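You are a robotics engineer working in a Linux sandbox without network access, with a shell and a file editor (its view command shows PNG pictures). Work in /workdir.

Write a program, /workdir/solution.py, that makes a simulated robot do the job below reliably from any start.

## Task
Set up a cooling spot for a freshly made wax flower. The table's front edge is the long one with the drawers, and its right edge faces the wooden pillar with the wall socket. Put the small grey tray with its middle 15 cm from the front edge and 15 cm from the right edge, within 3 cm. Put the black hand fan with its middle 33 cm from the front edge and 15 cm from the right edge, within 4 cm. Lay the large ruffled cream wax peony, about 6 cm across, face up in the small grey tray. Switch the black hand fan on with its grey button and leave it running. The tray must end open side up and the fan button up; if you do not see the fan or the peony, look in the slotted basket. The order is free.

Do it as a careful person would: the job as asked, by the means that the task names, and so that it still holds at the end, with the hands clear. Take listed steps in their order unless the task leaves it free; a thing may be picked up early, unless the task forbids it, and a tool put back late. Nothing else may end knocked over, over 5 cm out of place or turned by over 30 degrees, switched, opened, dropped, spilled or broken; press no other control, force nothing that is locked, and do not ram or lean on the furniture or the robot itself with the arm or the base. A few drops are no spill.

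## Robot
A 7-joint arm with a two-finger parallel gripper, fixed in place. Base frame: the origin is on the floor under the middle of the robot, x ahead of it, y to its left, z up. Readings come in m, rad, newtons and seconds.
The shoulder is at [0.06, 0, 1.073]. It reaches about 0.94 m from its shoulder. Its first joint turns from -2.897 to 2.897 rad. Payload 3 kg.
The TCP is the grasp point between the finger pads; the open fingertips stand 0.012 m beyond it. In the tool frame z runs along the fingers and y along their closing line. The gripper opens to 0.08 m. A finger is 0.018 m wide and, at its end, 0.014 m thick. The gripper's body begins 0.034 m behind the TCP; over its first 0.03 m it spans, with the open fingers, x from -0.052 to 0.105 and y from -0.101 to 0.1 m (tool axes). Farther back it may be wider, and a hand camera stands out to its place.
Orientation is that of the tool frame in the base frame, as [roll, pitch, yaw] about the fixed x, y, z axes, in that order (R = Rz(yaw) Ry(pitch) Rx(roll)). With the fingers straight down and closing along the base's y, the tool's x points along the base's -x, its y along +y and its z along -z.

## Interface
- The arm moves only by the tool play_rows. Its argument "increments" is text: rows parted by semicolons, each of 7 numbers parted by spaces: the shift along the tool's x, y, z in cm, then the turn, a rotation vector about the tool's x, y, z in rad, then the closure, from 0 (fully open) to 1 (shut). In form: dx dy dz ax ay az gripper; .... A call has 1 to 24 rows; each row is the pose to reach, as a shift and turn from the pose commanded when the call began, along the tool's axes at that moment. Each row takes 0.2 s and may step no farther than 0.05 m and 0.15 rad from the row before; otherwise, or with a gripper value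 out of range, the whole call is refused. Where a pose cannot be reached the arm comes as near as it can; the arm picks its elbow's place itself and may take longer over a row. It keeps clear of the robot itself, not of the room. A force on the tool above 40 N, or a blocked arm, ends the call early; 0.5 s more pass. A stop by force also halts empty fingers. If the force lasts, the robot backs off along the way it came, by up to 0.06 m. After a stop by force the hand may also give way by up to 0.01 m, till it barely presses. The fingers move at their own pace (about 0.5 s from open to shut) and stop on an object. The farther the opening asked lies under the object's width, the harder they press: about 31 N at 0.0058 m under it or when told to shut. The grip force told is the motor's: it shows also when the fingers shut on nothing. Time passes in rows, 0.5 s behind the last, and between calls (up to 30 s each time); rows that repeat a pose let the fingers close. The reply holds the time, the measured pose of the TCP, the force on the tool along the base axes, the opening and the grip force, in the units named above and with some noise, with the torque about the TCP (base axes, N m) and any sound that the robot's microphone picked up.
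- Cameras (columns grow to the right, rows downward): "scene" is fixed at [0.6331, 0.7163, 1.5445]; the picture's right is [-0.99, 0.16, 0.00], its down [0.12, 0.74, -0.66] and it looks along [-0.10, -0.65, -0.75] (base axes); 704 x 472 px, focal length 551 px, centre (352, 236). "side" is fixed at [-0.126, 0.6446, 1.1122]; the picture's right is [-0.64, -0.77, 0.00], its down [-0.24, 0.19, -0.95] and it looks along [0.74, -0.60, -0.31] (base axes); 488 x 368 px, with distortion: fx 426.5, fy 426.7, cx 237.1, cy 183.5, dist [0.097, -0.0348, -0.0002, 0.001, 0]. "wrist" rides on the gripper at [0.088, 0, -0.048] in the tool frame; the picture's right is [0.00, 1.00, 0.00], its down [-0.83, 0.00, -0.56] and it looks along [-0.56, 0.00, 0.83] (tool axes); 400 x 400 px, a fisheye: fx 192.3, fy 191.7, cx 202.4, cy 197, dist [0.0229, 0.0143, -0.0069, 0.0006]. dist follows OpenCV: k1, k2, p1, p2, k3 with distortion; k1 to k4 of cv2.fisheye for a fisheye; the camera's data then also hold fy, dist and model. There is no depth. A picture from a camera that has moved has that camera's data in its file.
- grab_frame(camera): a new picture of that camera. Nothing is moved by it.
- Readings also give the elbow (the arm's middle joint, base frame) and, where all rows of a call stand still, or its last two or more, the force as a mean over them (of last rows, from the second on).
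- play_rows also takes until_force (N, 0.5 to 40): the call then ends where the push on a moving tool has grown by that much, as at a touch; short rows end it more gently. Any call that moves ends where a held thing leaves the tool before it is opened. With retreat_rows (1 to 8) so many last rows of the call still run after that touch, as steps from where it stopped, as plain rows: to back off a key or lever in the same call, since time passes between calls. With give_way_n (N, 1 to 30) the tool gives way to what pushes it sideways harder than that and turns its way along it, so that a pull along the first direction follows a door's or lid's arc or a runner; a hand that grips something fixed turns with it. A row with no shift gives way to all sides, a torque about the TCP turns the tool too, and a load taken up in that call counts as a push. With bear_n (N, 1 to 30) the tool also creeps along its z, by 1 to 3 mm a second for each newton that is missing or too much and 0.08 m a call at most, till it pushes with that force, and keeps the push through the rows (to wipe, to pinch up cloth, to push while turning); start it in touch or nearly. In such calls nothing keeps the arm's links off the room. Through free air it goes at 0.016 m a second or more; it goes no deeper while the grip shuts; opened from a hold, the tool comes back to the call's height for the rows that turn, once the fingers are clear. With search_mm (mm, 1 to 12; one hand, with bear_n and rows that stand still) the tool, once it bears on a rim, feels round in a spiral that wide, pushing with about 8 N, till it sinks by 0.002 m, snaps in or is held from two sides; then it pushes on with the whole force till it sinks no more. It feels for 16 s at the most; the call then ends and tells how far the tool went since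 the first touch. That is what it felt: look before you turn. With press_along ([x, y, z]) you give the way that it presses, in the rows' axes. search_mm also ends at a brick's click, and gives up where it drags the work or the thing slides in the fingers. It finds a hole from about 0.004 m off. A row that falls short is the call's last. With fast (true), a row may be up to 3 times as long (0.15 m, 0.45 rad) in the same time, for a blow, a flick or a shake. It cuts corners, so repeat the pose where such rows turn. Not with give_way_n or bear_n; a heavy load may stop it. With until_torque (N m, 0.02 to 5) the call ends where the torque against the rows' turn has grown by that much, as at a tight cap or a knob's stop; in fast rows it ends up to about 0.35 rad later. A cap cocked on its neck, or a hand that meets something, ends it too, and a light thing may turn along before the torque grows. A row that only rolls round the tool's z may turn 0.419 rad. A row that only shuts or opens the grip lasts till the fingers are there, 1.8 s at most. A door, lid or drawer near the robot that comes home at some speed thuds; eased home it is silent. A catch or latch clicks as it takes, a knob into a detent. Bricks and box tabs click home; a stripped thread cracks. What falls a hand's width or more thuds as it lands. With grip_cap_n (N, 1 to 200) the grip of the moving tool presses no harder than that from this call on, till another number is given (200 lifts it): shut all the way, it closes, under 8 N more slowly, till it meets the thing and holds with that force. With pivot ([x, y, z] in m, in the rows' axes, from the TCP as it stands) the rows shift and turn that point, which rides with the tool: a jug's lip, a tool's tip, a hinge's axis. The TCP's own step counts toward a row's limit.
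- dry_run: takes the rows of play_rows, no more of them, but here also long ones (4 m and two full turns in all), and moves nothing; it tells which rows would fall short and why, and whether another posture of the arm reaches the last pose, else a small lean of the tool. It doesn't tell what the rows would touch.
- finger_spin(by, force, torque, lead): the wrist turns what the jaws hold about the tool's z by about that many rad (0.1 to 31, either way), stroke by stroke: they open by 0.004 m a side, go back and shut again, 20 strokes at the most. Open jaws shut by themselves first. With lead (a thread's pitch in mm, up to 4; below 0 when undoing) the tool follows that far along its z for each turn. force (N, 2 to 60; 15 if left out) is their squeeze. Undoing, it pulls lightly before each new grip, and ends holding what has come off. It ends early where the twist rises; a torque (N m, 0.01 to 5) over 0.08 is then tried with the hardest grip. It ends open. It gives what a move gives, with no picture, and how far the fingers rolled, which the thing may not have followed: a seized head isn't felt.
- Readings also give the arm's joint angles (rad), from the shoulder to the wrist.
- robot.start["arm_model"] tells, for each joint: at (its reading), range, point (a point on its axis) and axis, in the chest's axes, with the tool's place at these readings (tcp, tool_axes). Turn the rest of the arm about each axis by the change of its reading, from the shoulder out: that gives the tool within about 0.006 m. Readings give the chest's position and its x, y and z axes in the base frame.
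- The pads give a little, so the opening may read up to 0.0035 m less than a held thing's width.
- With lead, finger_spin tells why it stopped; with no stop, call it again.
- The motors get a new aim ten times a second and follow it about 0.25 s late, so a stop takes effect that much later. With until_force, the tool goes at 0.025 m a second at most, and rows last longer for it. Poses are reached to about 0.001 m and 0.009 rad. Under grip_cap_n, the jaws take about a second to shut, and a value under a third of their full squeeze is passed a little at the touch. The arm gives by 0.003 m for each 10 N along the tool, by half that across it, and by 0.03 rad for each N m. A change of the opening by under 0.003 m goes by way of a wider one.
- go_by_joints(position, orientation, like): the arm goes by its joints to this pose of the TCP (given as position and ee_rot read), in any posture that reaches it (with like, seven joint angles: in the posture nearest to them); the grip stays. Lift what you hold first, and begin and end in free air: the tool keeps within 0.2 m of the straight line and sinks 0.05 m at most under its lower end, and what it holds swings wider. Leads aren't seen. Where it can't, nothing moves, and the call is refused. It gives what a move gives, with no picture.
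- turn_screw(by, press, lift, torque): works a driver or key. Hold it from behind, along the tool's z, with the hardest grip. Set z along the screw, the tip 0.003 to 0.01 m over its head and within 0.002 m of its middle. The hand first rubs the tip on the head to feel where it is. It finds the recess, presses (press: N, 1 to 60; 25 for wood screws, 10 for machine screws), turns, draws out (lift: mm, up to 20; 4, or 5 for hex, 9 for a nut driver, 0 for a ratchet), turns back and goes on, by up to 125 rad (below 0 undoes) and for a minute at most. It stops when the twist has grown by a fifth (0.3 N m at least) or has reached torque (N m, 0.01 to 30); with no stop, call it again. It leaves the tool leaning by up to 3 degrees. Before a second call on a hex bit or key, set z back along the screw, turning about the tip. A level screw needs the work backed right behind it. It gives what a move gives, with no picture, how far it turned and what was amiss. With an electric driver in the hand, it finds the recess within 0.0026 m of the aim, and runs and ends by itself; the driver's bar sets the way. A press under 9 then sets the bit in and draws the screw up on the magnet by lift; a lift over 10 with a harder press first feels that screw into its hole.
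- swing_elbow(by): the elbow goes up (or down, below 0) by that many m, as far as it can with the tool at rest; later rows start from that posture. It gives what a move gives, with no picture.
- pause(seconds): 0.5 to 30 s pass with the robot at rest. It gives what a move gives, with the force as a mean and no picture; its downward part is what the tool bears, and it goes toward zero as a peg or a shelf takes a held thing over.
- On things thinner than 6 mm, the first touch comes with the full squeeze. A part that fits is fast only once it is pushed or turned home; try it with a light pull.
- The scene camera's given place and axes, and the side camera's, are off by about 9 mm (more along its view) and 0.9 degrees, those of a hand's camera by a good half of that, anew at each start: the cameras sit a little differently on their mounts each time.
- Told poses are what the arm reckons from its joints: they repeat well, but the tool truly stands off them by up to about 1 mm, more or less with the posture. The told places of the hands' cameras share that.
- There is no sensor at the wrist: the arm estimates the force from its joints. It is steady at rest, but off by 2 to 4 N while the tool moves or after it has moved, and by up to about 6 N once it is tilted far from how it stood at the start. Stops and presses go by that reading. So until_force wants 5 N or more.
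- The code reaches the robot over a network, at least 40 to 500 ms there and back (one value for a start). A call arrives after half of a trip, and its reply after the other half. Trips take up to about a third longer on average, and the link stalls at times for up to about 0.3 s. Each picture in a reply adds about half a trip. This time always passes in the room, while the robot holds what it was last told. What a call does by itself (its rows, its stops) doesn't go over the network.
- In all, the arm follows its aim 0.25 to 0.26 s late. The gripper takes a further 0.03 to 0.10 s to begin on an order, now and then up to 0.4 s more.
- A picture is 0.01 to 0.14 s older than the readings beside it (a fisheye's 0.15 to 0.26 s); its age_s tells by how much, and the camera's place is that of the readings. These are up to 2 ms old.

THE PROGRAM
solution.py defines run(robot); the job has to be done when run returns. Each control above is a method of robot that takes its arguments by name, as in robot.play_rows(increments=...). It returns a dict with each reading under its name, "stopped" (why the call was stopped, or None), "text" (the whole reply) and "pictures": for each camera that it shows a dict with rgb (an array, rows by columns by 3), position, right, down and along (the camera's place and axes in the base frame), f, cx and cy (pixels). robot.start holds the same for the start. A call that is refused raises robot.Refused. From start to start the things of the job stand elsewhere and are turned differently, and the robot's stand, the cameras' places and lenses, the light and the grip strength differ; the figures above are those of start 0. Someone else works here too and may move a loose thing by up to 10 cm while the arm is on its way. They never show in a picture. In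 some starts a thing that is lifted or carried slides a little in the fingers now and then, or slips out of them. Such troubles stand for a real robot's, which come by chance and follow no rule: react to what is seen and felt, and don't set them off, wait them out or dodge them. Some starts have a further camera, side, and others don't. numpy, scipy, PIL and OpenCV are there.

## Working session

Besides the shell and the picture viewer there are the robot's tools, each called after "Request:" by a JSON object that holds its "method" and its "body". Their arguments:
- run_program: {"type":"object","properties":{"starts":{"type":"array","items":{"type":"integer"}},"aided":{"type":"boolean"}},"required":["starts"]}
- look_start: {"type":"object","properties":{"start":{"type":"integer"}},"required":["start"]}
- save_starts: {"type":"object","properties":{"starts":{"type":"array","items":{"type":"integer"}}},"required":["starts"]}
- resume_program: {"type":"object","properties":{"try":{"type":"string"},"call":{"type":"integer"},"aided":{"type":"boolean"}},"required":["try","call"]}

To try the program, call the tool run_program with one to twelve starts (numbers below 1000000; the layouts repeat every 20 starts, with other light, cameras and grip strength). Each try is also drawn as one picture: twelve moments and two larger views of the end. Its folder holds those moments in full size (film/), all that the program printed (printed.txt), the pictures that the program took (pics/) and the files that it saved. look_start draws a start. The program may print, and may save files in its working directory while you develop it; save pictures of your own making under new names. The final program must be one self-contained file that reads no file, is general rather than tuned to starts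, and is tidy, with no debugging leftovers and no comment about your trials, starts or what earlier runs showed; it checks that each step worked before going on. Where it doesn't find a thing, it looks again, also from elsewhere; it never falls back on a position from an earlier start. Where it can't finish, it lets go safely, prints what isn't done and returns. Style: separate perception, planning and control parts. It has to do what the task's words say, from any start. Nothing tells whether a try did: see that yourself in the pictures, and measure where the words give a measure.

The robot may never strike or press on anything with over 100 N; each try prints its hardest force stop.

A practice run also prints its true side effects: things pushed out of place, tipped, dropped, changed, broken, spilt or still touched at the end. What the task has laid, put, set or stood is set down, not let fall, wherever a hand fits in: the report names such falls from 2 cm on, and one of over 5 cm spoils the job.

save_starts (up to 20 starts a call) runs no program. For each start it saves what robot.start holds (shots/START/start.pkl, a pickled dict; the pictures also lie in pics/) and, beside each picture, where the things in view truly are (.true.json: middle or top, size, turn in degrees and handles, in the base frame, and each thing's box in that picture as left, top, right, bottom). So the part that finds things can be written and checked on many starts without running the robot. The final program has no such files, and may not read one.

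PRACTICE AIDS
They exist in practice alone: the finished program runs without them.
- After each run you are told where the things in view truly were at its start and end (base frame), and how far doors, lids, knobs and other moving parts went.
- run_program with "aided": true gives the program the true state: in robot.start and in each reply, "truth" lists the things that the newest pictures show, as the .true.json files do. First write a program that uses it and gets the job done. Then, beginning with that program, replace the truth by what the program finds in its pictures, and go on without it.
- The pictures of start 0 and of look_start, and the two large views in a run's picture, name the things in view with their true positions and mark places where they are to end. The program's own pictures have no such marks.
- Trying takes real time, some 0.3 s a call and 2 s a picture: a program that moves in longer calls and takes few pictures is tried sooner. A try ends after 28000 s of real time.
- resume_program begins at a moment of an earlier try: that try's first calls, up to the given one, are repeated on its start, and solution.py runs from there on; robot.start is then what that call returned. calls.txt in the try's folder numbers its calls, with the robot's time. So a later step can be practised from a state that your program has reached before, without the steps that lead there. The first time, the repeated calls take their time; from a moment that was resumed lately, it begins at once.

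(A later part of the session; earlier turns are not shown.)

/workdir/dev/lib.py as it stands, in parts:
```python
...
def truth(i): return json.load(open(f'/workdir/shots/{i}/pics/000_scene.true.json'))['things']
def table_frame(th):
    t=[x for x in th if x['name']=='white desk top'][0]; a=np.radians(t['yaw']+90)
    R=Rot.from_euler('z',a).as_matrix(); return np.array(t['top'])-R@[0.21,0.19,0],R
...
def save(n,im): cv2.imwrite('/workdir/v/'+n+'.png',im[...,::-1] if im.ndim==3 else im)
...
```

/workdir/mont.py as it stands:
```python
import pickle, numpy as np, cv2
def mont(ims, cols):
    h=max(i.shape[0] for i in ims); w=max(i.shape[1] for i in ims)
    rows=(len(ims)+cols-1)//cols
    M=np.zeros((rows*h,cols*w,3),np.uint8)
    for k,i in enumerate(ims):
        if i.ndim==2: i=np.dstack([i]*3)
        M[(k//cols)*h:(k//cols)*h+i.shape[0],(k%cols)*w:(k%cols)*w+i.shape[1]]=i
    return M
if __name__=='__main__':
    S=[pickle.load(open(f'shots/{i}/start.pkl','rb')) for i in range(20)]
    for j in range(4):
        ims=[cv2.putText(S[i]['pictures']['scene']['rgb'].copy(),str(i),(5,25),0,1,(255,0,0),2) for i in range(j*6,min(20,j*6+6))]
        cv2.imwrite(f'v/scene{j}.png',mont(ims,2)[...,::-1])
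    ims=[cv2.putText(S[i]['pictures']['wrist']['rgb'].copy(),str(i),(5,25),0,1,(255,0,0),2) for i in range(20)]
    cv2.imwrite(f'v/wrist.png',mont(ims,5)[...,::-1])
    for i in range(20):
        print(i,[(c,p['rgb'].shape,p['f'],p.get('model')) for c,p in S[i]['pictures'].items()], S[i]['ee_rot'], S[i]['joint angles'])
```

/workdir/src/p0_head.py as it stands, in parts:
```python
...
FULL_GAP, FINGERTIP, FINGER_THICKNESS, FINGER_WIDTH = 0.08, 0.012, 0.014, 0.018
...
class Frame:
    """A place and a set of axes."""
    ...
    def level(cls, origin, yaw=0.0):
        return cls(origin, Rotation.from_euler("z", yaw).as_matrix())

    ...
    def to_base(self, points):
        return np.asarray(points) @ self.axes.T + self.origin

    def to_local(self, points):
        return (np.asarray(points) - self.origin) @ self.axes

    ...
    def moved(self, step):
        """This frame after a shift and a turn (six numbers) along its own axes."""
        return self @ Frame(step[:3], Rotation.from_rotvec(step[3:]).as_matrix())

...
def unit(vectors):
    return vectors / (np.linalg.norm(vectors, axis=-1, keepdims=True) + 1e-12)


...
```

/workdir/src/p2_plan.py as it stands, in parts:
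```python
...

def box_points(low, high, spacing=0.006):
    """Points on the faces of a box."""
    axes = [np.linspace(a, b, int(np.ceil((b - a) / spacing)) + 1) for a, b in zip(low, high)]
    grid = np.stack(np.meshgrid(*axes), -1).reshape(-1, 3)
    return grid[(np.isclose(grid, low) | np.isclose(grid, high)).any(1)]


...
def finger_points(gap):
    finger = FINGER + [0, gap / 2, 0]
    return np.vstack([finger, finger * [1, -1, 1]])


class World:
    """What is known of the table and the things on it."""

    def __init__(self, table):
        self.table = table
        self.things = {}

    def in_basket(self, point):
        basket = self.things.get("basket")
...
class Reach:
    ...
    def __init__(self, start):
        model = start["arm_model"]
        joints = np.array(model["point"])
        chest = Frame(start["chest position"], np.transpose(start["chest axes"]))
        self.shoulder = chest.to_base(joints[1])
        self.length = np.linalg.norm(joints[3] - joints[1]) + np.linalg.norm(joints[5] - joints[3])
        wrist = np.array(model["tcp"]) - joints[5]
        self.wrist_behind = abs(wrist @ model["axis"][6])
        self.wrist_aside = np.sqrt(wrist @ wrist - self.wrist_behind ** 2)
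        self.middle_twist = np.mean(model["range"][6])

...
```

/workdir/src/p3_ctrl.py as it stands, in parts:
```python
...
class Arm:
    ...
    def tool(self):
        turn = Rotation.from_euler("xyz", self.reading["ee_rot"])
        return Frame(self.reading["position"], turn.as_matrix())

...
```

```bash
cd /workdir; python3 - <<'E'
p=open('src/p2_plan.py').read(); h=open('src/p0_head.py').read()
a=p.index('def box_points'); b=p.index('class World')
open('src/p0_head.py','w').write(h+p[a:b]); open('src/p2_plan.py','w').write(p[:a]+p[b:])
E
cat > src/p1a_view.py <<'E'
# ======================================================================================
# Perception
# ======================================================================================

class View:
    """A picture and the camera that took it."""

    def __init__(self, picture, tool=None, gap=FULL_GAP):
        axes = np.transpose([picture["right"], picture["down"], picture["along"]])
        self.told = self.frame = Frame(picture["position"], Rotation.from_matrix(axes).as_matrix())
        self.focal = np.array([picture["f"], picture.get("fy", picture["f"])])
        self.centre = np.array([picture["cx"], picture["cy"]])
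        self.fisheye = picture.get("model") == "fisheye"
        bends = list(picture.get("dist", [0.0] * 5))
        self.bends = [1.0] + (bends if self.fisheye else bends[:2] + bends[4:])
        self.rgb = np.ascontiguousarray(picture["rgb"], np.uint8)
        self.valid = self._unhidden(tool, gap)
        self.tones = np.log(cv2.GaussianBlur(self.rgb.astype(np.float32), (0, 0), 0.8) + 8)
        self.light = self.tones.mean(2)

    def _unhidden(self, tool, gap):
        """1 where the picture shows the room: inside the lens's circle and clear of the hand."""
        valid = np.ones(self.rgb.shape[:2], np.uint8)
        if tool is not None:
            rays = self.rays(np.dstack(np.indices(valid.shape)[::-1]))
            across, _, along = np.moveaxis(rays @ tool.axes, -1, 0)
            valid[(rays @ self.frame.axes[:, 2] < 0.44) | (along < -0.25 * across)] = 0
            for finger in np.split(finger_points(gap), 2):
                outline = cv2.convexHull(self.project(tool.to_base(finger)).astype(np.int32))
                cv2.fillConvexPoly(valid, outline, 0)
        return cv2.erode(valid, np.ones((13, 13), np.uint8)).astype(np.float32)

    def corrected(self, mount_error):
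        view = copy.copy(self)
        view.frame = self.told.moved(mount_error)
        return view

    def project(self, points):
        seen = self.frame.to_local(points)
        aside = np.hypot(seen[..., 0], seen[..., 1]) + 1e-9
        if self.fisheye:
            spread = np.minimum(np.arctan2(aside, seen[..., 2]), 1.6)
        else:
            spread = np.minimum(aside / np.maximum(seen[..., 2], 1e-6), 1.2)
        spread = spread * np.polynomial.polynomial.polyval(spread ** 2, self.bends)
        return seen[..., :2] * (spread / aside)[..., None] * self.focal + self.centre

    def rays(self, pixels):
        offset = (np.asarray(pixels, float) - self.centre) / self.focal
        bent = spread = np.linalg.norm(offset, axis=-1, keepdims=True)
        for _ in range(6):
            spread = bent / np.polynomial.polynomial.polyval(spread ** 2, self.bends)
        angle = spread if self.fisheye else np.arctan(spread)
        return np.concatenate([unit(offset) * np.sin(angle), np.cos(angle)], -1) @ self.frame.axes.T


def sample(image, pixels):
    """The image's values at these pixels, zero outside it."""
    flat = pixels.reshape(-1, 2).astype(np.float32)
    block = np.pad(flat, ((0, -len(flat) % 1024), (0, 0))).reshape(-1, 1024, 2)
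    values = cv2.remap(image, block, None, cv2.INTER_LINEAR)
    return values.reshape(-1, *image.shape[2:])[:len(flat)].reshape(pixels.shape[:-1] + image.shape[2:])


def find_mount_error(views):
    """How the hand's camera sits off its told place: matched features' rays have to meet."""
    sift, matcher = cv2.SIFT_create(1200, contrastThreshold=0.015), cv2.BFMatcher()
    features = []
    for view in views:
        grey = cv2.cvtColor(view.rgb, cv2.COLOR_RGB2GRAY)
        keys, looks = sift.detectAndCompute(grey, view.valid.astype(np.uint8))
        if len(keys) > 2:
            features.append((view.told, view.rays([key.pt for key in keys]) @ view.frame.axes, looks))
    pairs = []
    for (first, rays_a, looks_a), (second, rays_b, looks_b) in itertools.combinations(features, 2):
        matches = [best for best, other in matcher.knnMatch(looks_a, looks_b, 2)
                   if best.distance < 0.75 * other.distance]
        pairs.append((first, rays_a[[match.queryIdx for match in matches]],
                      second, rays_b[[match.trainIdx for match in matches]]))

    def misses(error):
        found = [error / np.repeat([0.004, 0.008], 3)]
        for first, rays_a, second, rays_b in pairs:
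            first, second = first.moved(error), second.moved(error)
            base = unit(second.origin - first.origin)
            plane_a, plane_b = np.cross(base, rays_a @ first.axes.T), np.cross(base, rays_b @ second.axes.T)
            weight = np.sqrt((plane_a ** 2 + plane_b ** 2).sum(1))
            found.append(np.cross(plane_a, plane_b) @ base / weight / 0.002)
        return np.concatenate(found)

    error = np.zeros(6)
    for tolerance in (8, 3, 1):
        error = least_squares(misses, error, loss="cauchy", f_scale=tolerance, x_scale=0.005).x
    return error, int((abs(misses(error)[6:]) < 2).sum())


E
cat > dev/data.py <<'E'
import glob,os,pickle,time
from lib import start,truth,table_frame,save,mont
import numpy as np
exec(''.join(open(f).read() for f in sorted(glob.glob('/workdir/src/p[012]*.py'))))
np.set_printoptions(precision=1,suppress=True,linewidth=200)
def toolof(r): return Frame(r['position'],Rotation.from_euler('xyz',r['ee_rot']).as_matrix())
OFFS={'tray':90,'fan':180,'peony':0,'basket':0}
def tframe(n,t): return Frame.level([*t['centre'][:2],t['foot_top_z'][0]],np.radians(t['yaw']+OFFS[n]))
class Run:
    def __init__(s,d,cal=True):
        if not d.startswith('/'): d='/workdir/runs/'+d
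        s.d=d; s.name=d.split('/')[-1]; L=pickle.load(open(d+'/log.pkl','rb')); s.start=L['start']; s.log=L['log']
        s.n=int(d.split('start')[-1]); s.table=Frame(*table_frame(truth(s.n%20))); s.err=np.zeros(6)
        if cal:
            f=f'/workdir/dev/cal/{s.n}.npy'
            if not os.path.exists(f): np.save(f,find_mount_error(s.views('survey'))[0])
            s.err=np.load(f)
    def view(s,l):
        v=View(l['pictures']['wrist'],toolof(l['reading']),l['reading']['finger_gap']).corrected(s.err); v.T=l.get('T'); v.tag=l['tag']; v.truth=l.get('truth'); v.tool=toolof(l['reading']); return v
    def views(s,tag): return [s.view(l) for l in s.log if l['tag'].startswith(tag) and 'wrist' in l['pictures']]
RUNS=sorted(glob.glob('/workdir/runs/00[78]_*'))
E
mkdir -p dev/cal; cat > dev/t2.py <<'E'
from data import *
for d in RUNS:
    r=Run(d,False); t=time.time(); e,n=find_mount_error(r.views('survey')); t=time.time()-t
    e2,n2=find_mount_error(r.views('survey')+r.views('look tray')[:2]+r.views('look fan')[:2]+r.views('hover fan')[:1])
    print(r.name,e*1000,n,'|',e2*1000,n2,'%.1f'%t)
V=r.views('survey')+r.views('hover')
save('a',mont([(v.rgb*(0.5+0.5*v.valid[...,None])).astype(np.uint8) for v in V[:8]],4))
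E
cd dev; python3 t2.py
```

```text
007_start0 [ 1.  10.3  4.1 -0.8  0.3 -3.9] 78 | [ 1.1  8.7  6.2 -0.   0.6 -4.7] 269 0.3
007_start1 [ 2.5 -0.1  8.   4.8 -7.7 -8.6] 93 | [ 2.2 -0.5  7.9  4.7 -7.5 -8.6] 306 0.3
008_start10 [ -2.   -4.5   1.4   1.4  -2.3 -10.1] 74 | [-1.8 -3.   0.5  1.4 -2.8 -9. ] 310 0.2
008_start2 [-0.1  3.4 -0.7  1.5  3.  -6.7] 55 | [-1.1  2.5  0.7 -0.9  3.7 -4.9] 230 0.2
008_start3 [ 3.3 -3.8  6.8 -2.   8.3 -2.5] 80 | [ 3.3  0.9  1.5 -4.8  7.3  0.2] 311 0.3
008_start4 [-0.2  2.9  0.5  8.6 -0.9 -6.1] 88 | [ 0.1  2.7  1.1  8.8 -2.  -5. ] 290 0.3
008_start5 [  0.5  -0.   -3.8  -2.1 -11.5   4.8] 97 | [  0.4   0.4  -6.1  -1.4 -10.2   1.7] 310 0.3
008_start6 [ 3.3  4.3  2.1 -7.1  0.9 -8.7] 58 | [ 2.8  2.5  0.9 -9.6  1.2 -8.6] 238 0.3
008_start7 [ 4.6 -1.2  0.7  9.3 -3.8  1.1] 76 | [ 3.6  1.  -2.9  9.7 -3.3  2.2] 307 0.3
008_start8 [ 1.3 -0.4 -5.8  3.5  3.6 -1.5] 90 | [ 1.4  1.6 -8.6  2.5  3.3 -0.3] 301 0.3
```

View /workdir/v/a.png

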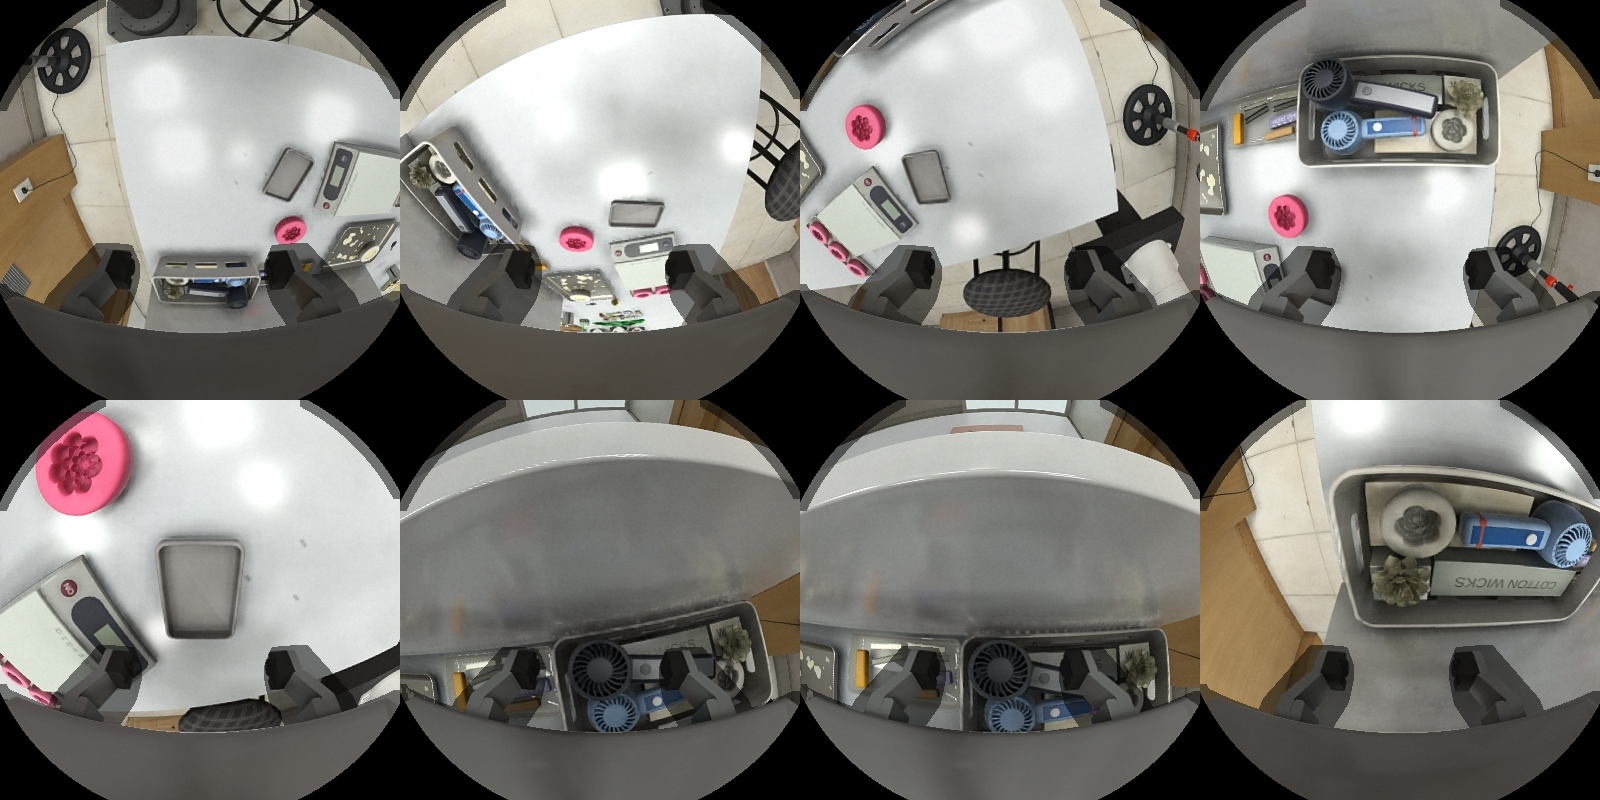

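```bash
cd /workdir && ls . src dev runs && cat src/p0_head.py && cat src/p1a_view.py
```

```text
.:
dev
dump.py
mont.py
pics
runs
shots
solution.py
src
start0
v

dev:
aided_job.py
base.py
cal
data.py
lib.py
m1.py
m2.py
pl.py
t1.py
t2.py
v1.py
vw.py

runs:
002_start0
003_start0
004_start0
005_start0
006_start0
007_start0
007_start1
008_start10
008_start2
008_start3
008_start4
008_start5
008_start6
008_start7
008_start8

src:
p0_head.py
p1a_view.py
p2_plan.py
p3_ctrl.py
"""Set up a cooling spot: place the tray and the hand fan, lay the peony in the tray, start the fan.

Parts: sizes and geometry, perception, planning, control, and the job that ties them together.
Lengths are in metres and angles in radians, in the base frame unless said otherwise.
"""
import copy
import itertools

import cv2
import numpy as np
from scipy import ndimage
from scipy.optimize import least_squares
from scipy.spatial.transform import Rotation

# ======================================================================================
# Sizes and geometry
# ======================================================================================

# The table's frame stands on its front right corner: x runs away from the front edge,
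# y away from the right edge.
TABLE_HEIGHT = 0.76
PARTITION_X, PARTITION_THICKNESS, PARTITION_HEIGHT = 0.573, 0.018, 0.24
TRAY_GOAL, FAN_GOAL = (0.15, 0.15, 0.0), (0.33, 0.15, 0.0)

# A thing's frame stands under its middle, with x along its length.
BASKET_SIZE, BASKET_CORNER, BASKET_WALL = (0.246, 0.134, 0.07), 0.02, 0.004
BASKET_FILL = 0.05
TRAY_SIZE, TRAY_CORNER = (0.098, 0.066, 0.0115), 0.008
PEONY_RADIUS, PEONY_HEIGHT = 0.023, 0.028
HEAD_X, HEAD_RADIUS, HEAD_HEIGHT = 0.0503, 0.0275, 0.047
HANDLE_END, HANDLE_WIDTH, HANDLE_HEIGHT = -0.078, 0.031, 0.021
BUTTON = (0.0053, 0.0, 0.022)

FULL_GAP, FINGERTIP, FINGER_THICKNESS, FINGER_WIDTH = 0.08, 0.012, 0.014, 0.018
UP = np.array([0.0, 0.0, 1.0])
FINGERS_DOWN = np.diag([-1.0, 1.0, -1.0])


class Trouble(Exception):
    """A step did not work out."""


class Frame:
    """A place and a set of axes."""

    def __init__(self, origin, axes):
        self.origin, self.axes = np.array(origin, float), np.array(axes, float)

    @classmethod
    def level(cls, origin, yaw=0.0):
        return cls(origin, Rotation.from_euler("z", yaw).as_matrix())

    @property
    def yaw(self):
        return np.arctan2(self.axes[1, 0], self.axes[0, 0])

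    @property
    def tilt(self):
        return np.arccos(np.clip(self.axes[2, 2], -1, 1))

    def to_base(self, points):
        return np.asarray(points) @ self.axes.T + self.origin

    def to_local(self, points):
        return (np.asarray(points) - self.origin) @ self.axes

    def inverse(self):
        return Frame(-self.origin @ self.axes, self.axes.T)

    def moved(self, step):
        """This frame after a shift and a turn (six numbers) along its own axes."""
        return self @ Frame(step[:3], Rotation.from_rotvec(step[3:]).as_matrix())

    def step_to(self, other):
        turn = Rotation.from_matrix(self.axes.T @ other.axes).as_rotvec()
        return np.r_[self.to_local(other.origin), turn]

    def __matmul__(self, other):
        return Frame(self.to_base(other.origin), self.axes @ other.axes)


def wrap(angle):
    return (angle + np.pi) % (2 * np.pi) - np.pi


def unit(vectors):
    return vectors / (np.linalg.norm(vectors, axis=-1, keepdims=True) + 1e-12)


def level_distance(a, b):
    return float(np.hypot(a[0] - b[0], a[1] - b[1]))


def tool_frame(pose):
    """The frame of a hand pose [x, y, z, yaw, roll, lean].

    With all angles zero the fingers point down; a positive lean lowers the hand's camera.
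    """
    turn = Rotation.from_euler("ZXY", [pose[3], pose[4], -pose[5]])
    return Frame(pose[:3], turn.as_matrix() @ FINGERS_DOWN)


def hand_pose(frame, near_yaw):
    yaw, roll, pitch = Rotation.from_matrix(frame.axes @ FINGERS_DOWN).as_euler("ZXY")
    return np.r_[frame.origin, near_yaw + wrap(yaw - near_yaw), roll, -pitch]


def shifted(pose, shift):
    return pose + np.r_[shift, 0.0, 0.0, 0.0]


def box_points(low, high, spacing=0.006):
    """Points on the faces of a box."""
    axes = [np.linspace(a, b, int(np.ceil((b - a) / spacing)) + 1) for a, b in zip(low, high)]
    grid = np.stack(np.meshgrid(*axes), -1).reshape(-1, 3)
    return grid[(np.isclose(grid, low) | np.isclose(grid, high)).any(1)]


def box_distance(points, low, high):
    beyond = np.maximum(np.asarray(low) - points, points - np.asarray(high))
    return np.linalg.norm(np.maximum(beyond, 0), axis=-1) + np.minimum(beyond.max(-1), 0)


def outline_distance(points, size, corner):
    """Level distance from a rounded rectangle, negative inside."""
    half = np.array(size[:2]) / 2 - corner
    return box_distance(points[..., :2], -half, half) - corner


def column_distance(beside, above):
    return (np.hypot(np.maximum(beside, 0), np.maximum(above, 0))
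            + np.minimum(np.maximum(beside, above), 0))


CAMERA_MOUNT = Frame([0.088, 0, -0.048], [[0, -0.828, -0.561], [1, 0, 0], [0, -0.561, 0.828]])
HAND_BODY = np.vstack([
    box_points((-0.018, -0.096, -0.045), (0.018, 0.096, -0.034)),
    box_points((-0.022, -0.101, -0.075), (0.022, 0.101, -0.045), 0.015),
    box_points((-0.032, -0.104, -0.115), (0.032, 0.104, -0.075), 0.02),
    box_points((-0.052, -0.017, -0.1), (-0.03, 0.017, -0.045), 0.01),
    box_points((-0.055, -0.055, -0.27), (0.055, 0.055, -0.11), 0.03),
    CAMERA_MOUNT.to_base(box_points((-0.013, -0.013, -0.027), (0.013, 0.013, -0.002))),
])
SHAPES = {
    "tray": box_points((-TRAY_SIZE[0] / 2, -TRAY_SIZE[1] / 2, 0),
                       (TRAY_SIZE[0] / 2, TRAY_SIZE[1] / 2, TRAY_SIZE[2]), 0.012),
    "fan": np.vstack([
        box_points((HANDLE_END, -HANDLE_WIDTH / 2, 0), (HEAD_X, HANDLE_WIDTH / 2, HANDLE_HEIGHT)),
        [(HEAD_X + HEAD_RADIUS * np.cos(a), HEAD_RADIUS * np.sin(a), z)
         for a in np.arange(0, 2 * np.pi, 0.2) for z in (0, HEAD_HEIGHT)]]),
    "peony": np.array([(PEONY_RADIUS * np.cos(a), PEONY_RADIUS * np.sin(a), 0)
                       for a in np.arange(0, 2 * np.pi, 0.2)]),
}
FINGER = np.vstack([
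    box_points((-FINGER_WIDTH / 2, 0, -0.005), (FINGER_WIDTH / 2, FINGER_THICKNESS, FINGERTIP), 0.004),
    box_points((-0.01, 0.012, -0.015), (0.01, 0.02, -0.014)),
    box_points((-0.011, 0.012, -0.034), (0.011, 0.026, -0.023)),
])


def finger_points(gap):
    finger = FINGER + [0, gap / 2, 0]
    return np.vstack([finger, finger * [1, -1, 1]])


# ======================================================================================
# Perception
# ======================================================================================

class View:
    """A picture and the camera that took it."""

    def __init__(self, picture, tool=None, gap=FULL_GAP):
        axes = np.transpose([picture["right"], picture["down"], picture["along"]])
        self.told = self.frame = Frame(picture["position"], Rotation.from_matrix(axes).as_matrix())
        self.focal = np.array([picture["f"], picture.get("fy", picture["f"])])
        self.centre = np.array([picture["cx"], picture["cy"]])
        self.fisheye = picture.get("model") == "fisheye"
        bends = list(picture.get("dist", [0.0] * 5))
        self.bends = [1.0] + (bends if self.fisheye else bends[:2] + bends[4:])
        self.rgb = np.ascontiguousarray(picture["rgb"], np.uint8)
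        self.valid = self._unhidden(tool, gap)
        self.tones = np.log(cv2.GaussianBlur(self.rgb.astype(np.float32), (0, 0), 0.8) + 8)
        self.light = self.tones.mean(2)

    def _unhidden(self, tool, gap):
        """1 where the picture shows the room: inside the lens's circle and clear of the hand."""
        valid = np.ones(self.rgb.shape[:2], np.uint8)
        if tool is not None:
            rays = self.rays(np.dstack(np.indices(valid.shape)[::-1]))
            across, _, along = np.moveaxis(rays @ tool.axes, -1, 0)
            valid[(rays @ self.frame.axes[:, 2] < 0.44) | (along < -0.25 * across)] = 0
            for finger in np.split(finger_points(gap), 2):
                outline = cv2.convexHull(self.project(tool.to_base(finger)).astype(np.int32))
                cv2.fillConvexPoly(valid, outline, 0)
        return cv2.erode(valid, np.ones((13, 13), np.uint8)).astype(np.float32)

    def corrected(self, mount_error):
        view = copy.copy(self)
        view.frame = self.told.moved(mount_error)
        return view

    def project(self, points):
        seen = self.frame.to_local(points)
        aside = np.hypot(seen[..., 0], seen[..., 1]) + 1e-9
        if self.fisheye:
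            spread = np.minimum(np.arctan2(aside, seen[..., 2]), 1.6)
        else:
            spread = np.minimum(aside / np.maximum(seen[..., 2], 1e-6), 1.2)
        spread = spread * np.polynomial.polynomial.polyval(spread ** 2, self.bends)
        return seen[..., :2] * (spread / aside)[..., None] * self.focal + self.centre

    def rays(self, pixels):
        offset = (np.asarray(pixels, float) - self.centre) / self.focal
        bent = spread = np.linalg.norm(offset, axis=-1, keepdims=True)
        for _ in range(6):
            spread = bent / np.polynomial.polynomial.polyval(spread ** 2, self.bends)
        angle = spread if self.fisheye else np.arctan(spread)
        return np.concatenate([unit(offset) * np.sin(angle), np.cos(angle)], -1) @ self.frame.axes.T


def sample(image, pixels):
    """The image's values at these pixels, zero outside it."""
    flat = pixels.reshape(-1, 2).astype(np.float32)
    block = np.pad(flat, ((0, -len(flat) % 1024), (0, 0))).reshape(-1, 1024, 2)
    values = cv2.remap(image, block, None, cv2.INTER_LINEAR)
    return values.reshape(-1, *image.shape[2:])[:len(flat)].reshape(pixels.shape[:-1] + image.shape[2:])


def find_mount_error(views):
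    """How the hand's camera sits off its told place: matched features' rays have to meet."""
    sift, matcher = cv2.SIFT_create(1200, contrastThreshold=0.015), cv2.BFMatcher()
    features = []
    for view in views:
        grey = cv2.cvtColor(view.rgb, cv2.COLOR_RGB2GRAY)
        keys, looks = sift.detectAndCompute(grey, view.valid.astype(np.uint8))
        if len(keys) > 2:
            features.append((view.told, view.rays([key.pt for key in keys]) @ view.frame.axes, looks))
    pairs = []
    for (first, rays_a, looks_a), (second, rays_b, looks_b) in itertools.combinations(features, 2):
        matches = [best for best, other in matcher.knnMatch(looks_a, looks_b, 2)
                   if best.distance < 0.75 * other.distance]
        pairs.append((first, rays_a[[match.queryIdx for match in matches]],
                      second, rays_b[[match.trainIdx for match in matches]]))

    def misses(error):
        found = [error / np.repeat([0.004, 0.008], 3)]
        for first, rays_a, second, rays_b in pairs:
            first, second = first.moved(error), second.moved(error)
            base = unit(second.origin - first.origin)
            plane_a, plane_b = np.cross(base, rays_a @ first.axes.T), np.cross(base, rays_b @ second.axes.T)
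            weight = np.sqrt((plane_a ** 2 + plane_b ** 2).sum(1))
            found.append(np.cross(plane_a, plane_b) @ base / weight / 0.002)
        return np.concatenate(found)

    error = np.zeros(6)
    for tolerance in (8, 3, 1):
        error = least_squares(misses, error, loss="cauchy", f_scale=tolerance, x_scale=0.005).x
    return error, int((abs(misses(error)[6:]) < 2).sum())
```

```bash
cd /workdir && cat src/p2_plan.py src/p3_ctrl.py
```

```text
# ======================================================================================
# Planning
# ======================================================================================

class World:
    """What is known of the table and the things on it."""

    def __init__(self, table):
        self.table = table
        self.things = {}

    def in_basket(self, point):
        basket = self.things.get("basket")
        return basket is not None and outline_distance(
            basket.to_local(point), BASKET_SIZE, BASKET_CORNER) < 0

    def clearance(self, points, ignore=()):
        """The least distance of the points from all known obstacles."""
        on_table = self.table.to_local(points)
        found = [box_distance(on_table, (PARTITION_X, -0.01, -0.1),
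                              (PARTITION_X + 0.2, 2.0, PARTITION_HEIGHT))]
        if "table" not in ignore:
            found.append(on_table[:, 2])
        for name, frame in self.things.items():
            if name not in ignore:
                found += self._distances(name, frame.to_local(points), "fill" not in ignore)
        return min(distances.min() for distances in found)

    @staticmethod
    def _distances(name, points, filled):
        x, y, z = points.T
        if name == "basket":
            beside = outline_distance(points, BASKET_SIZE, BASKET_CORNER)
            wall = column_distance(abs(beside + BASKET_WALL / 2) - BASKET_WALL / 2, z - BASKET_SIZE[2])
            return [wall, column_distance(beside, z - BASKET_FILL - 0.01)] if filled else [wall]
        if name == "fan":
            return [column_distance(np.hypot(x - HEAD_X, y) - HEAD_RADIUS, z - HEAD_HEIGHT),
                    box_distance(points, (HANDLE_END, -HANDLE_WIDTH / 2, 0),
                                 (HEAD_X, HANDLE_WIDTH / 2, BUTTON[2]))]
        if name == "tray":
            return [column_distance(outline_distance(points, TRAY_SIZE, TRAY_CORNER), z - TRAY_SIZE[2])]
        return [column_distance(np.hypot(x, y) - PEONY_RADIUS, z - PEONY_HEIGHT)]


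class Reach:
    """Which hand poses the arm can take."""

    def __init__(self, start):
        model = start["arm_model"]
        joints = np.array(model["point"])
        chest = Frame(start["chest position"], np.transpose(start["chest axes"]))
        self.shoulder = chest.to_base(joints[1])
        self.length = np.linalg.norm(joints[3] - joints[1]) + np.linalg.norm(joints[5] - joints[3])
        wrist = np.array(model["tcp"]) - joints[5]
        self.wrist_behind = abs(wrist @ model["axis"][6])
        self.wrist_aside = np.sqrt(wrist @ wrist - self.wrist_behind ** 2)
        self.middle_twist = np.mean(model["range"][6])

    def _wrist(self, pose):
        """The wrist's distance from the shoulder, along the fingers and across them."""
        along = tool_frame(pose).axes[:, 2]
        out = pose[:3] - self.wrist_behind * along - self.shoulder
        return out @ along, np.linalg.norm(np.cross(out, along)) - self.wrist_aside

    def spare(self, pose):
        """How far the arm is from being stretched out."""
        return self.length - np.hypot(*self._wrist(pose))

    def strain(self, pose):
        """How far the wrist has to bend back from an easy posture."""
        along, across = self._wrist(pose)
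        bend = np.arctan2(across, along) - np.arccos(min(np.hypot(along, across) / self.length, 1))
        return max(0.0, 0.2 - bend)

    def easy_yaw(self, point):
        """The hand's yaw that leaves the last joint in the middle of its range."""
        out = point[:3] - self.shoulder
        return np.arctan2(out[1], out[0]) - self.middle_twist

    def unwound(self, point, yaw):
        return self.easy_yaw(point) + wrap(yaw - self.easy_yaw(point))

    def allows(self, pose):
        return self.spare(pose) > 0.005 and abs(pose[3] - self.easy_yaw(pose)) < 2.3


class Grip:
    """The poses that lead from above a thing to its grip, and the jaws' settings."""

    def __init__(self, way, gap, widths, squeeze):
        self.way, self.gap, self.widths, self.squeeze = way, gap, widths, squeeze

    def holds(self, gap):
        return self.widths[0] < gap < self.widths[1]


def tip_drop(lean):
    """How far the lowest corner of a finger stands under the TCP."""
    return FINGERTIP * np.cos(lean) + FINGER_WIDTH / 2 * abs(np.sin(lean))


def best_of(options, what):
    """The cheapest of (cost, option) pairs."""
    if not options:
        raise Trouble(f"no clear way to {what}")
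    return min(options, key=lambda option: option[0])[1]


class Planner:
    """Chooses hand poses and routes that the arm reaches and that keep clear of the room."""

    def __init__(self, world, reach):
        self.world, self.reach = world, reach

    def body_margin(self, pose, ignore=()):
        return self.world.clearance(tool_frame(pose).to_base(HAND_BODY), ignore)

    def finger_margin(self, pose, gap, ignore=()):
        return self.world.clearance(tool_frame(pose).to_base(finger_points(gap)),
                                    ("fill", "table", *ignore))

    def jaw_margin(self, pose, gap, name):
        """How far other things stay from the space through which the jaws shut on this one."""
        swept = box_points((-FINGER_WIDTH / 2, -gap / 2, FINGERTIP), (FINGER_WIDTH / 2, gap / 2, FINGERTIP), 0.003)
        return self.world.clearance(tool_frame(pose).to_base(swept), ("fill", "table", name))

    def pose_at(self, point, yaw, lean=0.0, roll=0.0):
        return np.r_[point, self.reach.unwound(point, yaw), roll, lean]

    def route(self, start, goal, gap, load=None):
        """Poses that lead to the goal. `load` holds the points of a carried thing in tool axes."""
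        points = np.vstack([HAND_BODY, finger_points(gap)] + ([] if load is None else [load]))

        def margin(pose):
            return self.world.clearance(tool_frame(pose).to_base(points))

        def shortfall(way):
            worst = 0.0
            for a, b in zip([start] + way, way):
                count = int(np.linalg.norm((b - a) * [1, 1, 1, 0.12, 0.12, 0.12]) / 0.012) + 2
                for pose in np.linspace(a, b, count)[1:]:
                    wanted = min([0.02] + [at_end - 0.002 + 0.15 * level_distance(pose, end)
                                           for end, at_end in ends])
                    worst = max(worst, wanted - margin(pose), 0.002 - self.reach.spare(pose))
            return worst

        def via(pose, height, limit):
            back = max(0.0, self.world.table.to_local(pose[:3])[0] - limit)
            return shifted(pose, (height - pose[2]) * UP - back * self.world.table.axes[:, 0])

        ends = [(start, margin(start)), (goal, margin(goal))]
        ways = [[goal]]
        for rise, limit in itertools.product((0, 0.025, 0.06, 0.12), (np.inf, PARTITION_X - 0.15)):
            height = max(start[2], goal[2]) + rise
            ways.append([via(start, height, np.inf), via(start, height, limit),
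                         via(goal, height, limit), via(goal, height, np.inf), goal])
        options = []
        for way in ways:
            lacking = shortfall(way)
            if lacking <= 0:
                return way
            if lacking < 0.008:
                options.append((lacking, way))
        return best_of(options, "get there")

    def view(self, point, start, aside=0.0, height=0.17):
        """A pose in which the hand's camera looks down at the point, from `aside` along the table."""
        table, options = self.world.table, []
        for back, turn, lean in itertools.product((0, 0.03, 0.06, 0.1, 0.15), range(0, 360, 30),
                                                  (0, -0.25, -0.5)):
            eye = point + table.axes @ [-back, aside, height]
            pose = self.pose_at(eye, table.yaw + np.radians(turn), lean)
            pose[:3] -= tool_frame(pose).axes @ CAMERA_MOUNT.origin
            ray = unit((tool_frame(pose) @ CAMERA_MOUNT).to_local(point))
            off_middle = np.arccos(ray @ unit(np.array([0, -0.3, 1])))
            cost = (6 * back + off_middle + 0.25 * abs(pose[3] - start[3]) + self.reach.strain(pose))
            if off_middle < 0.5 and self.reach.allows(pose) and self.body_margin(pose) > 0.03:
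                options.append((cost, pose))
        return best_of(options, "look there")

    def grip(self, name, start):
        return {"tray": self._tray_grip, "fan": self._fan_grip, "peony": self._peony_grip}[name](
            self.world.things[name], start)

    def _comfort_cost(self, pose, start, margin):
        """Low where the hand has room, the arm has reach to spare and little has to turn."""
        return (300 * max(0.0, 0.012 - margin) + 60 * max(0.0, 0.03 - self.reach.spare(pose))
                + 0.5 * abs(pose[5]) + 0.2 * abs(pose[3] - start[3]) + self.reach.strain(pose))

    def _tray_grip(self, tray, start):
        options, gap = [], 0.078
        for turn, lean in itertools.product((0, np.pi), (0, 0.25, -0.25, -0.5)):
            pose = self.pose_at(tray.origin + (0.003 + tip_drop(lean)) * UP, tray.yaw + turn, lean)
            margin = self.body_margin(pose)
            if margin > 0.003 and self.reach.allows(pose):
                options.append((self._comfort_cost(pose, start, margin), pose))
        pose = best_of(options, "grip the tray")
        return Grip([shifted(pose, 0.07 * UP), shifted(pose, 0.025 * UP), pose], gap, (0.06, 0.07), 20)

    def _fan_grip(self, fan, start):
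        """Across the upper half of the fan's head, with the fingertips above the handle."""
        options, gap = [], 0.074
        for turn, lean in itertools.product(range(0, 360, 10), np.radians(FAN_LEANS)):
            point = fan.to_base([HEAD_X, 0, BUTTON[2] + 0.004 + tip_drop(lean)])
            pose = self.pose_at(point, self.world.table.yaw + np.radians(turn), lean)
            if not self.reach.allows(pose):
                continue
            margin = min(self.body_margin(pose), self.finger_margin(pose, gap) + 0.008)
            if margin > 0.003:
                crosswise = abs(np.cos(pose[3] - fan.yaw))
                options.append((self._comfort_cost(pose, start, margin) + crosswise ** 2, pose))
        pose = best_of(options, "grip the fan")
        return Grip([shifted(pose, 0.065 * UP), shifted(pose, 0.028 * UP), pose], gap, (0.046, 0.06), 200)

    def _peony_grip(self, peony, start):
        """Across the peony's base. Where a finger has no room, it first nudges the peony aside."""
        options, gap = [], 0.062
        for turn, lean in itertools.product(range(0, 360, 15), np.radians(PEONY_LEANS)):
            middle = self.pose_at(peony.origin + (0.004 + tip_drop(lean)) * UP,
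                                  self.world.table.yaw + np.radians(turn), lean)
            if not self.reach.allows(middle):
                continue
            across = tool_frame(middle).axes[:, 1]
            for nudge in sorted(np.arange(-12, 13) * 0.002, key=abs):
                pose = shifted(middle, nudge * across)
                if min(self.finger_margin(pose, gap, ["peony"]), self.jaw_margin(pose, gap, "peony")) > 0.005:
                    margin = self.body_margin(pose, ["peony"])
                    if margin > 0.003:
                        cost = self._comfort_cost(pose, start, margin) + 40 * abs(nudge)
                        options.append((cost, (middle, pose)))
                    break
        middle, pose = best_of(options, "grip the peony")
        way = [shifted(middle, 0.07 * UP), shifted(middle, 0.03 * UP)]
        if level_distance(middle, pose) > 0.003:
            rim = TABLE_HEIGHT + BASKET_SIZE[2] + 0.002 + tip_drop(pose[5])
            over = np.clip(rim - pose[2], 0, 0.02) * UP
            beyond = 0.009 * unit(pose[:3] - middle[:3])
            way += [shifted(middle, over), shifted(pose, over + beyond), shifted(pose, over)]
        return Grip(way + [pose], gap, (0.038, 0.052), 15)

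    def set_down(self, name, held, goal, start):
        """The pose that stands the held thing level on the goal. `held` is its frame in the tool's."""
        table, options = self.world.table, []
        ignore = ["table", "tray"] if name == "peony" else ["table"]
        for turn in np.radians(range(0, 360, 10)):
            place = Frame.level(goal, table.yaw + turn)
            pose = hand_pose(place @ held.inverse(), self.reach.easy_yaw(goal))
            if not self.reach.allows(pose):
                continue
            margin = self.body_margin(pose)
            room = self.world.clearance(place.to_base(SHAPES[name]), ignore)
            cost = self._comfort_cost(pose, start, margin) + 20 * max(0.0, 0.05 - room)
            if name == "peony":
                cost += 4 * abs(np.cos(pose[3] - self.world.things["tray"].yaw))
            if min(margin, room) > 0.003:
                options.append((cost, pose))
        return best_of(options, f"set the {name} down")

    def press(self, start):
        """The pose in which the shut fingertips just touch the fan's button."""
        fan, options = self.world.things["fan"], []
        point = fan.to_base(np.add(BUTTON, [-0.002, 0, FINGERTIP]))
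        for turn in (0, np.pi):
            pose = self.pose_at(point, fan.yaw + turn)
            margin = self.body_margin(pose)
            if margin > 0.003 and self.reach.allows(pose):
                options.append((self._comfort_cost(pose, start, margin) + turn / 3, pose))
        return best_of(options, "press the button")


FAN_LEANS = range(-56, 37, 4)
PEONY_LEANS = range(-42, 25, 6)
# ======================================================================================
# Control
# ======================================================================================

class Arm:
    """Straight moves and grips by way of play_rows."""

    MAX_ROWS, MAX_TURN = 24, 0.12

    def __init__(self, robot):
        self.robot = robot
        self.reading = robot.start
        self.aim = self.tool
        joints = self.reading["joint angles"]
        self.yaw = joints[0] + joints[2] - joints[4] - joints[6]
        self.asked_gap = min(self.gap, FULL_GAP)
        self.sounds = []

    @property
    def tool(self):
        turn = Rotation.from_euler("xyz", self.reading["ee_rot"])
        return Frame(self.reading["position"], turn.as_matrix())

    @property
    def pose(self):
        return hand_pose(self.aim, self.yaw)

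    @property
    def gap(self):
        return self.reading["finger_gap"]

    def _play(self, poses, **options):
        closure = 1 - self.asked_gap / FULL_GAP
        steps = [self.aim.step_to(tool_frame(pose)) * [100, 100, 100, 1, 1, 1] for pose in poses]
        rows = ";".join(" ".join(f"{value:.4f}" for value in (*step, closure)) for step in steps)
        self.reading = self.robot.play_rows(increments=rows, **options)
        self.sounds.append(str(self.reading.get("heard", "")))
        tool = self.tool
        errors = [tool_frame(pose).step_to(tool) for pose in poses]
        if self.reading["stopped"] or np.linalg.norm(errors[-1][:3]) > 0.008:
            self.aim = tool
            self.yaw = poses[np.argmin(np.linalg.norm(errors, axis=1))][3]
            return self.reading["stopped"] or "the arm fell short"
        self.aim, self.yaw = tool_frame(poses[-1]).moved(errors[-1] / 2), poses[-1][3]
        return None

    def follow(self, way, step, settle=0, **options):
        """Go through the poses at `step` per row; give the reason if the move ended early."""
        poses, last = [], self.pose
        for pose in way:
            change = pose - last
            count = int(max(np.linalg.norm(change[:3]) / step,
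                            np.linalg.norm(change[3:]) / self.MAX_TURN)) + 1
            poses += [last + change * (k + 1) / count for k in range(count)]
            last = pose
        poses += [last] * settle
        for part in np.array_split(poses, -(-len(poses) // self.MAX_ROWS)):
            stopped = self._play(part, **options)
            if stopped:
                return stopped
        return None

    def move(self, *way, step=0.035, settle=0):
        stopped = self.follow(way, step, settle)
        if stopped:
            raise Trouble(stopped)

    def feel(self, *way, step=0.002, force=6):
        """Move slowly; give the reason if a touch or anything else ended the move."""
        return self.follow(way, step, until_force=force)

    def set_gap(self, gap, squeeze=200):
        self.asked_gap = float(np.clip(gap, 0, FULL_GAP))
        self._play([self.pose] * 3, grip_cap_n=squeeze)
```

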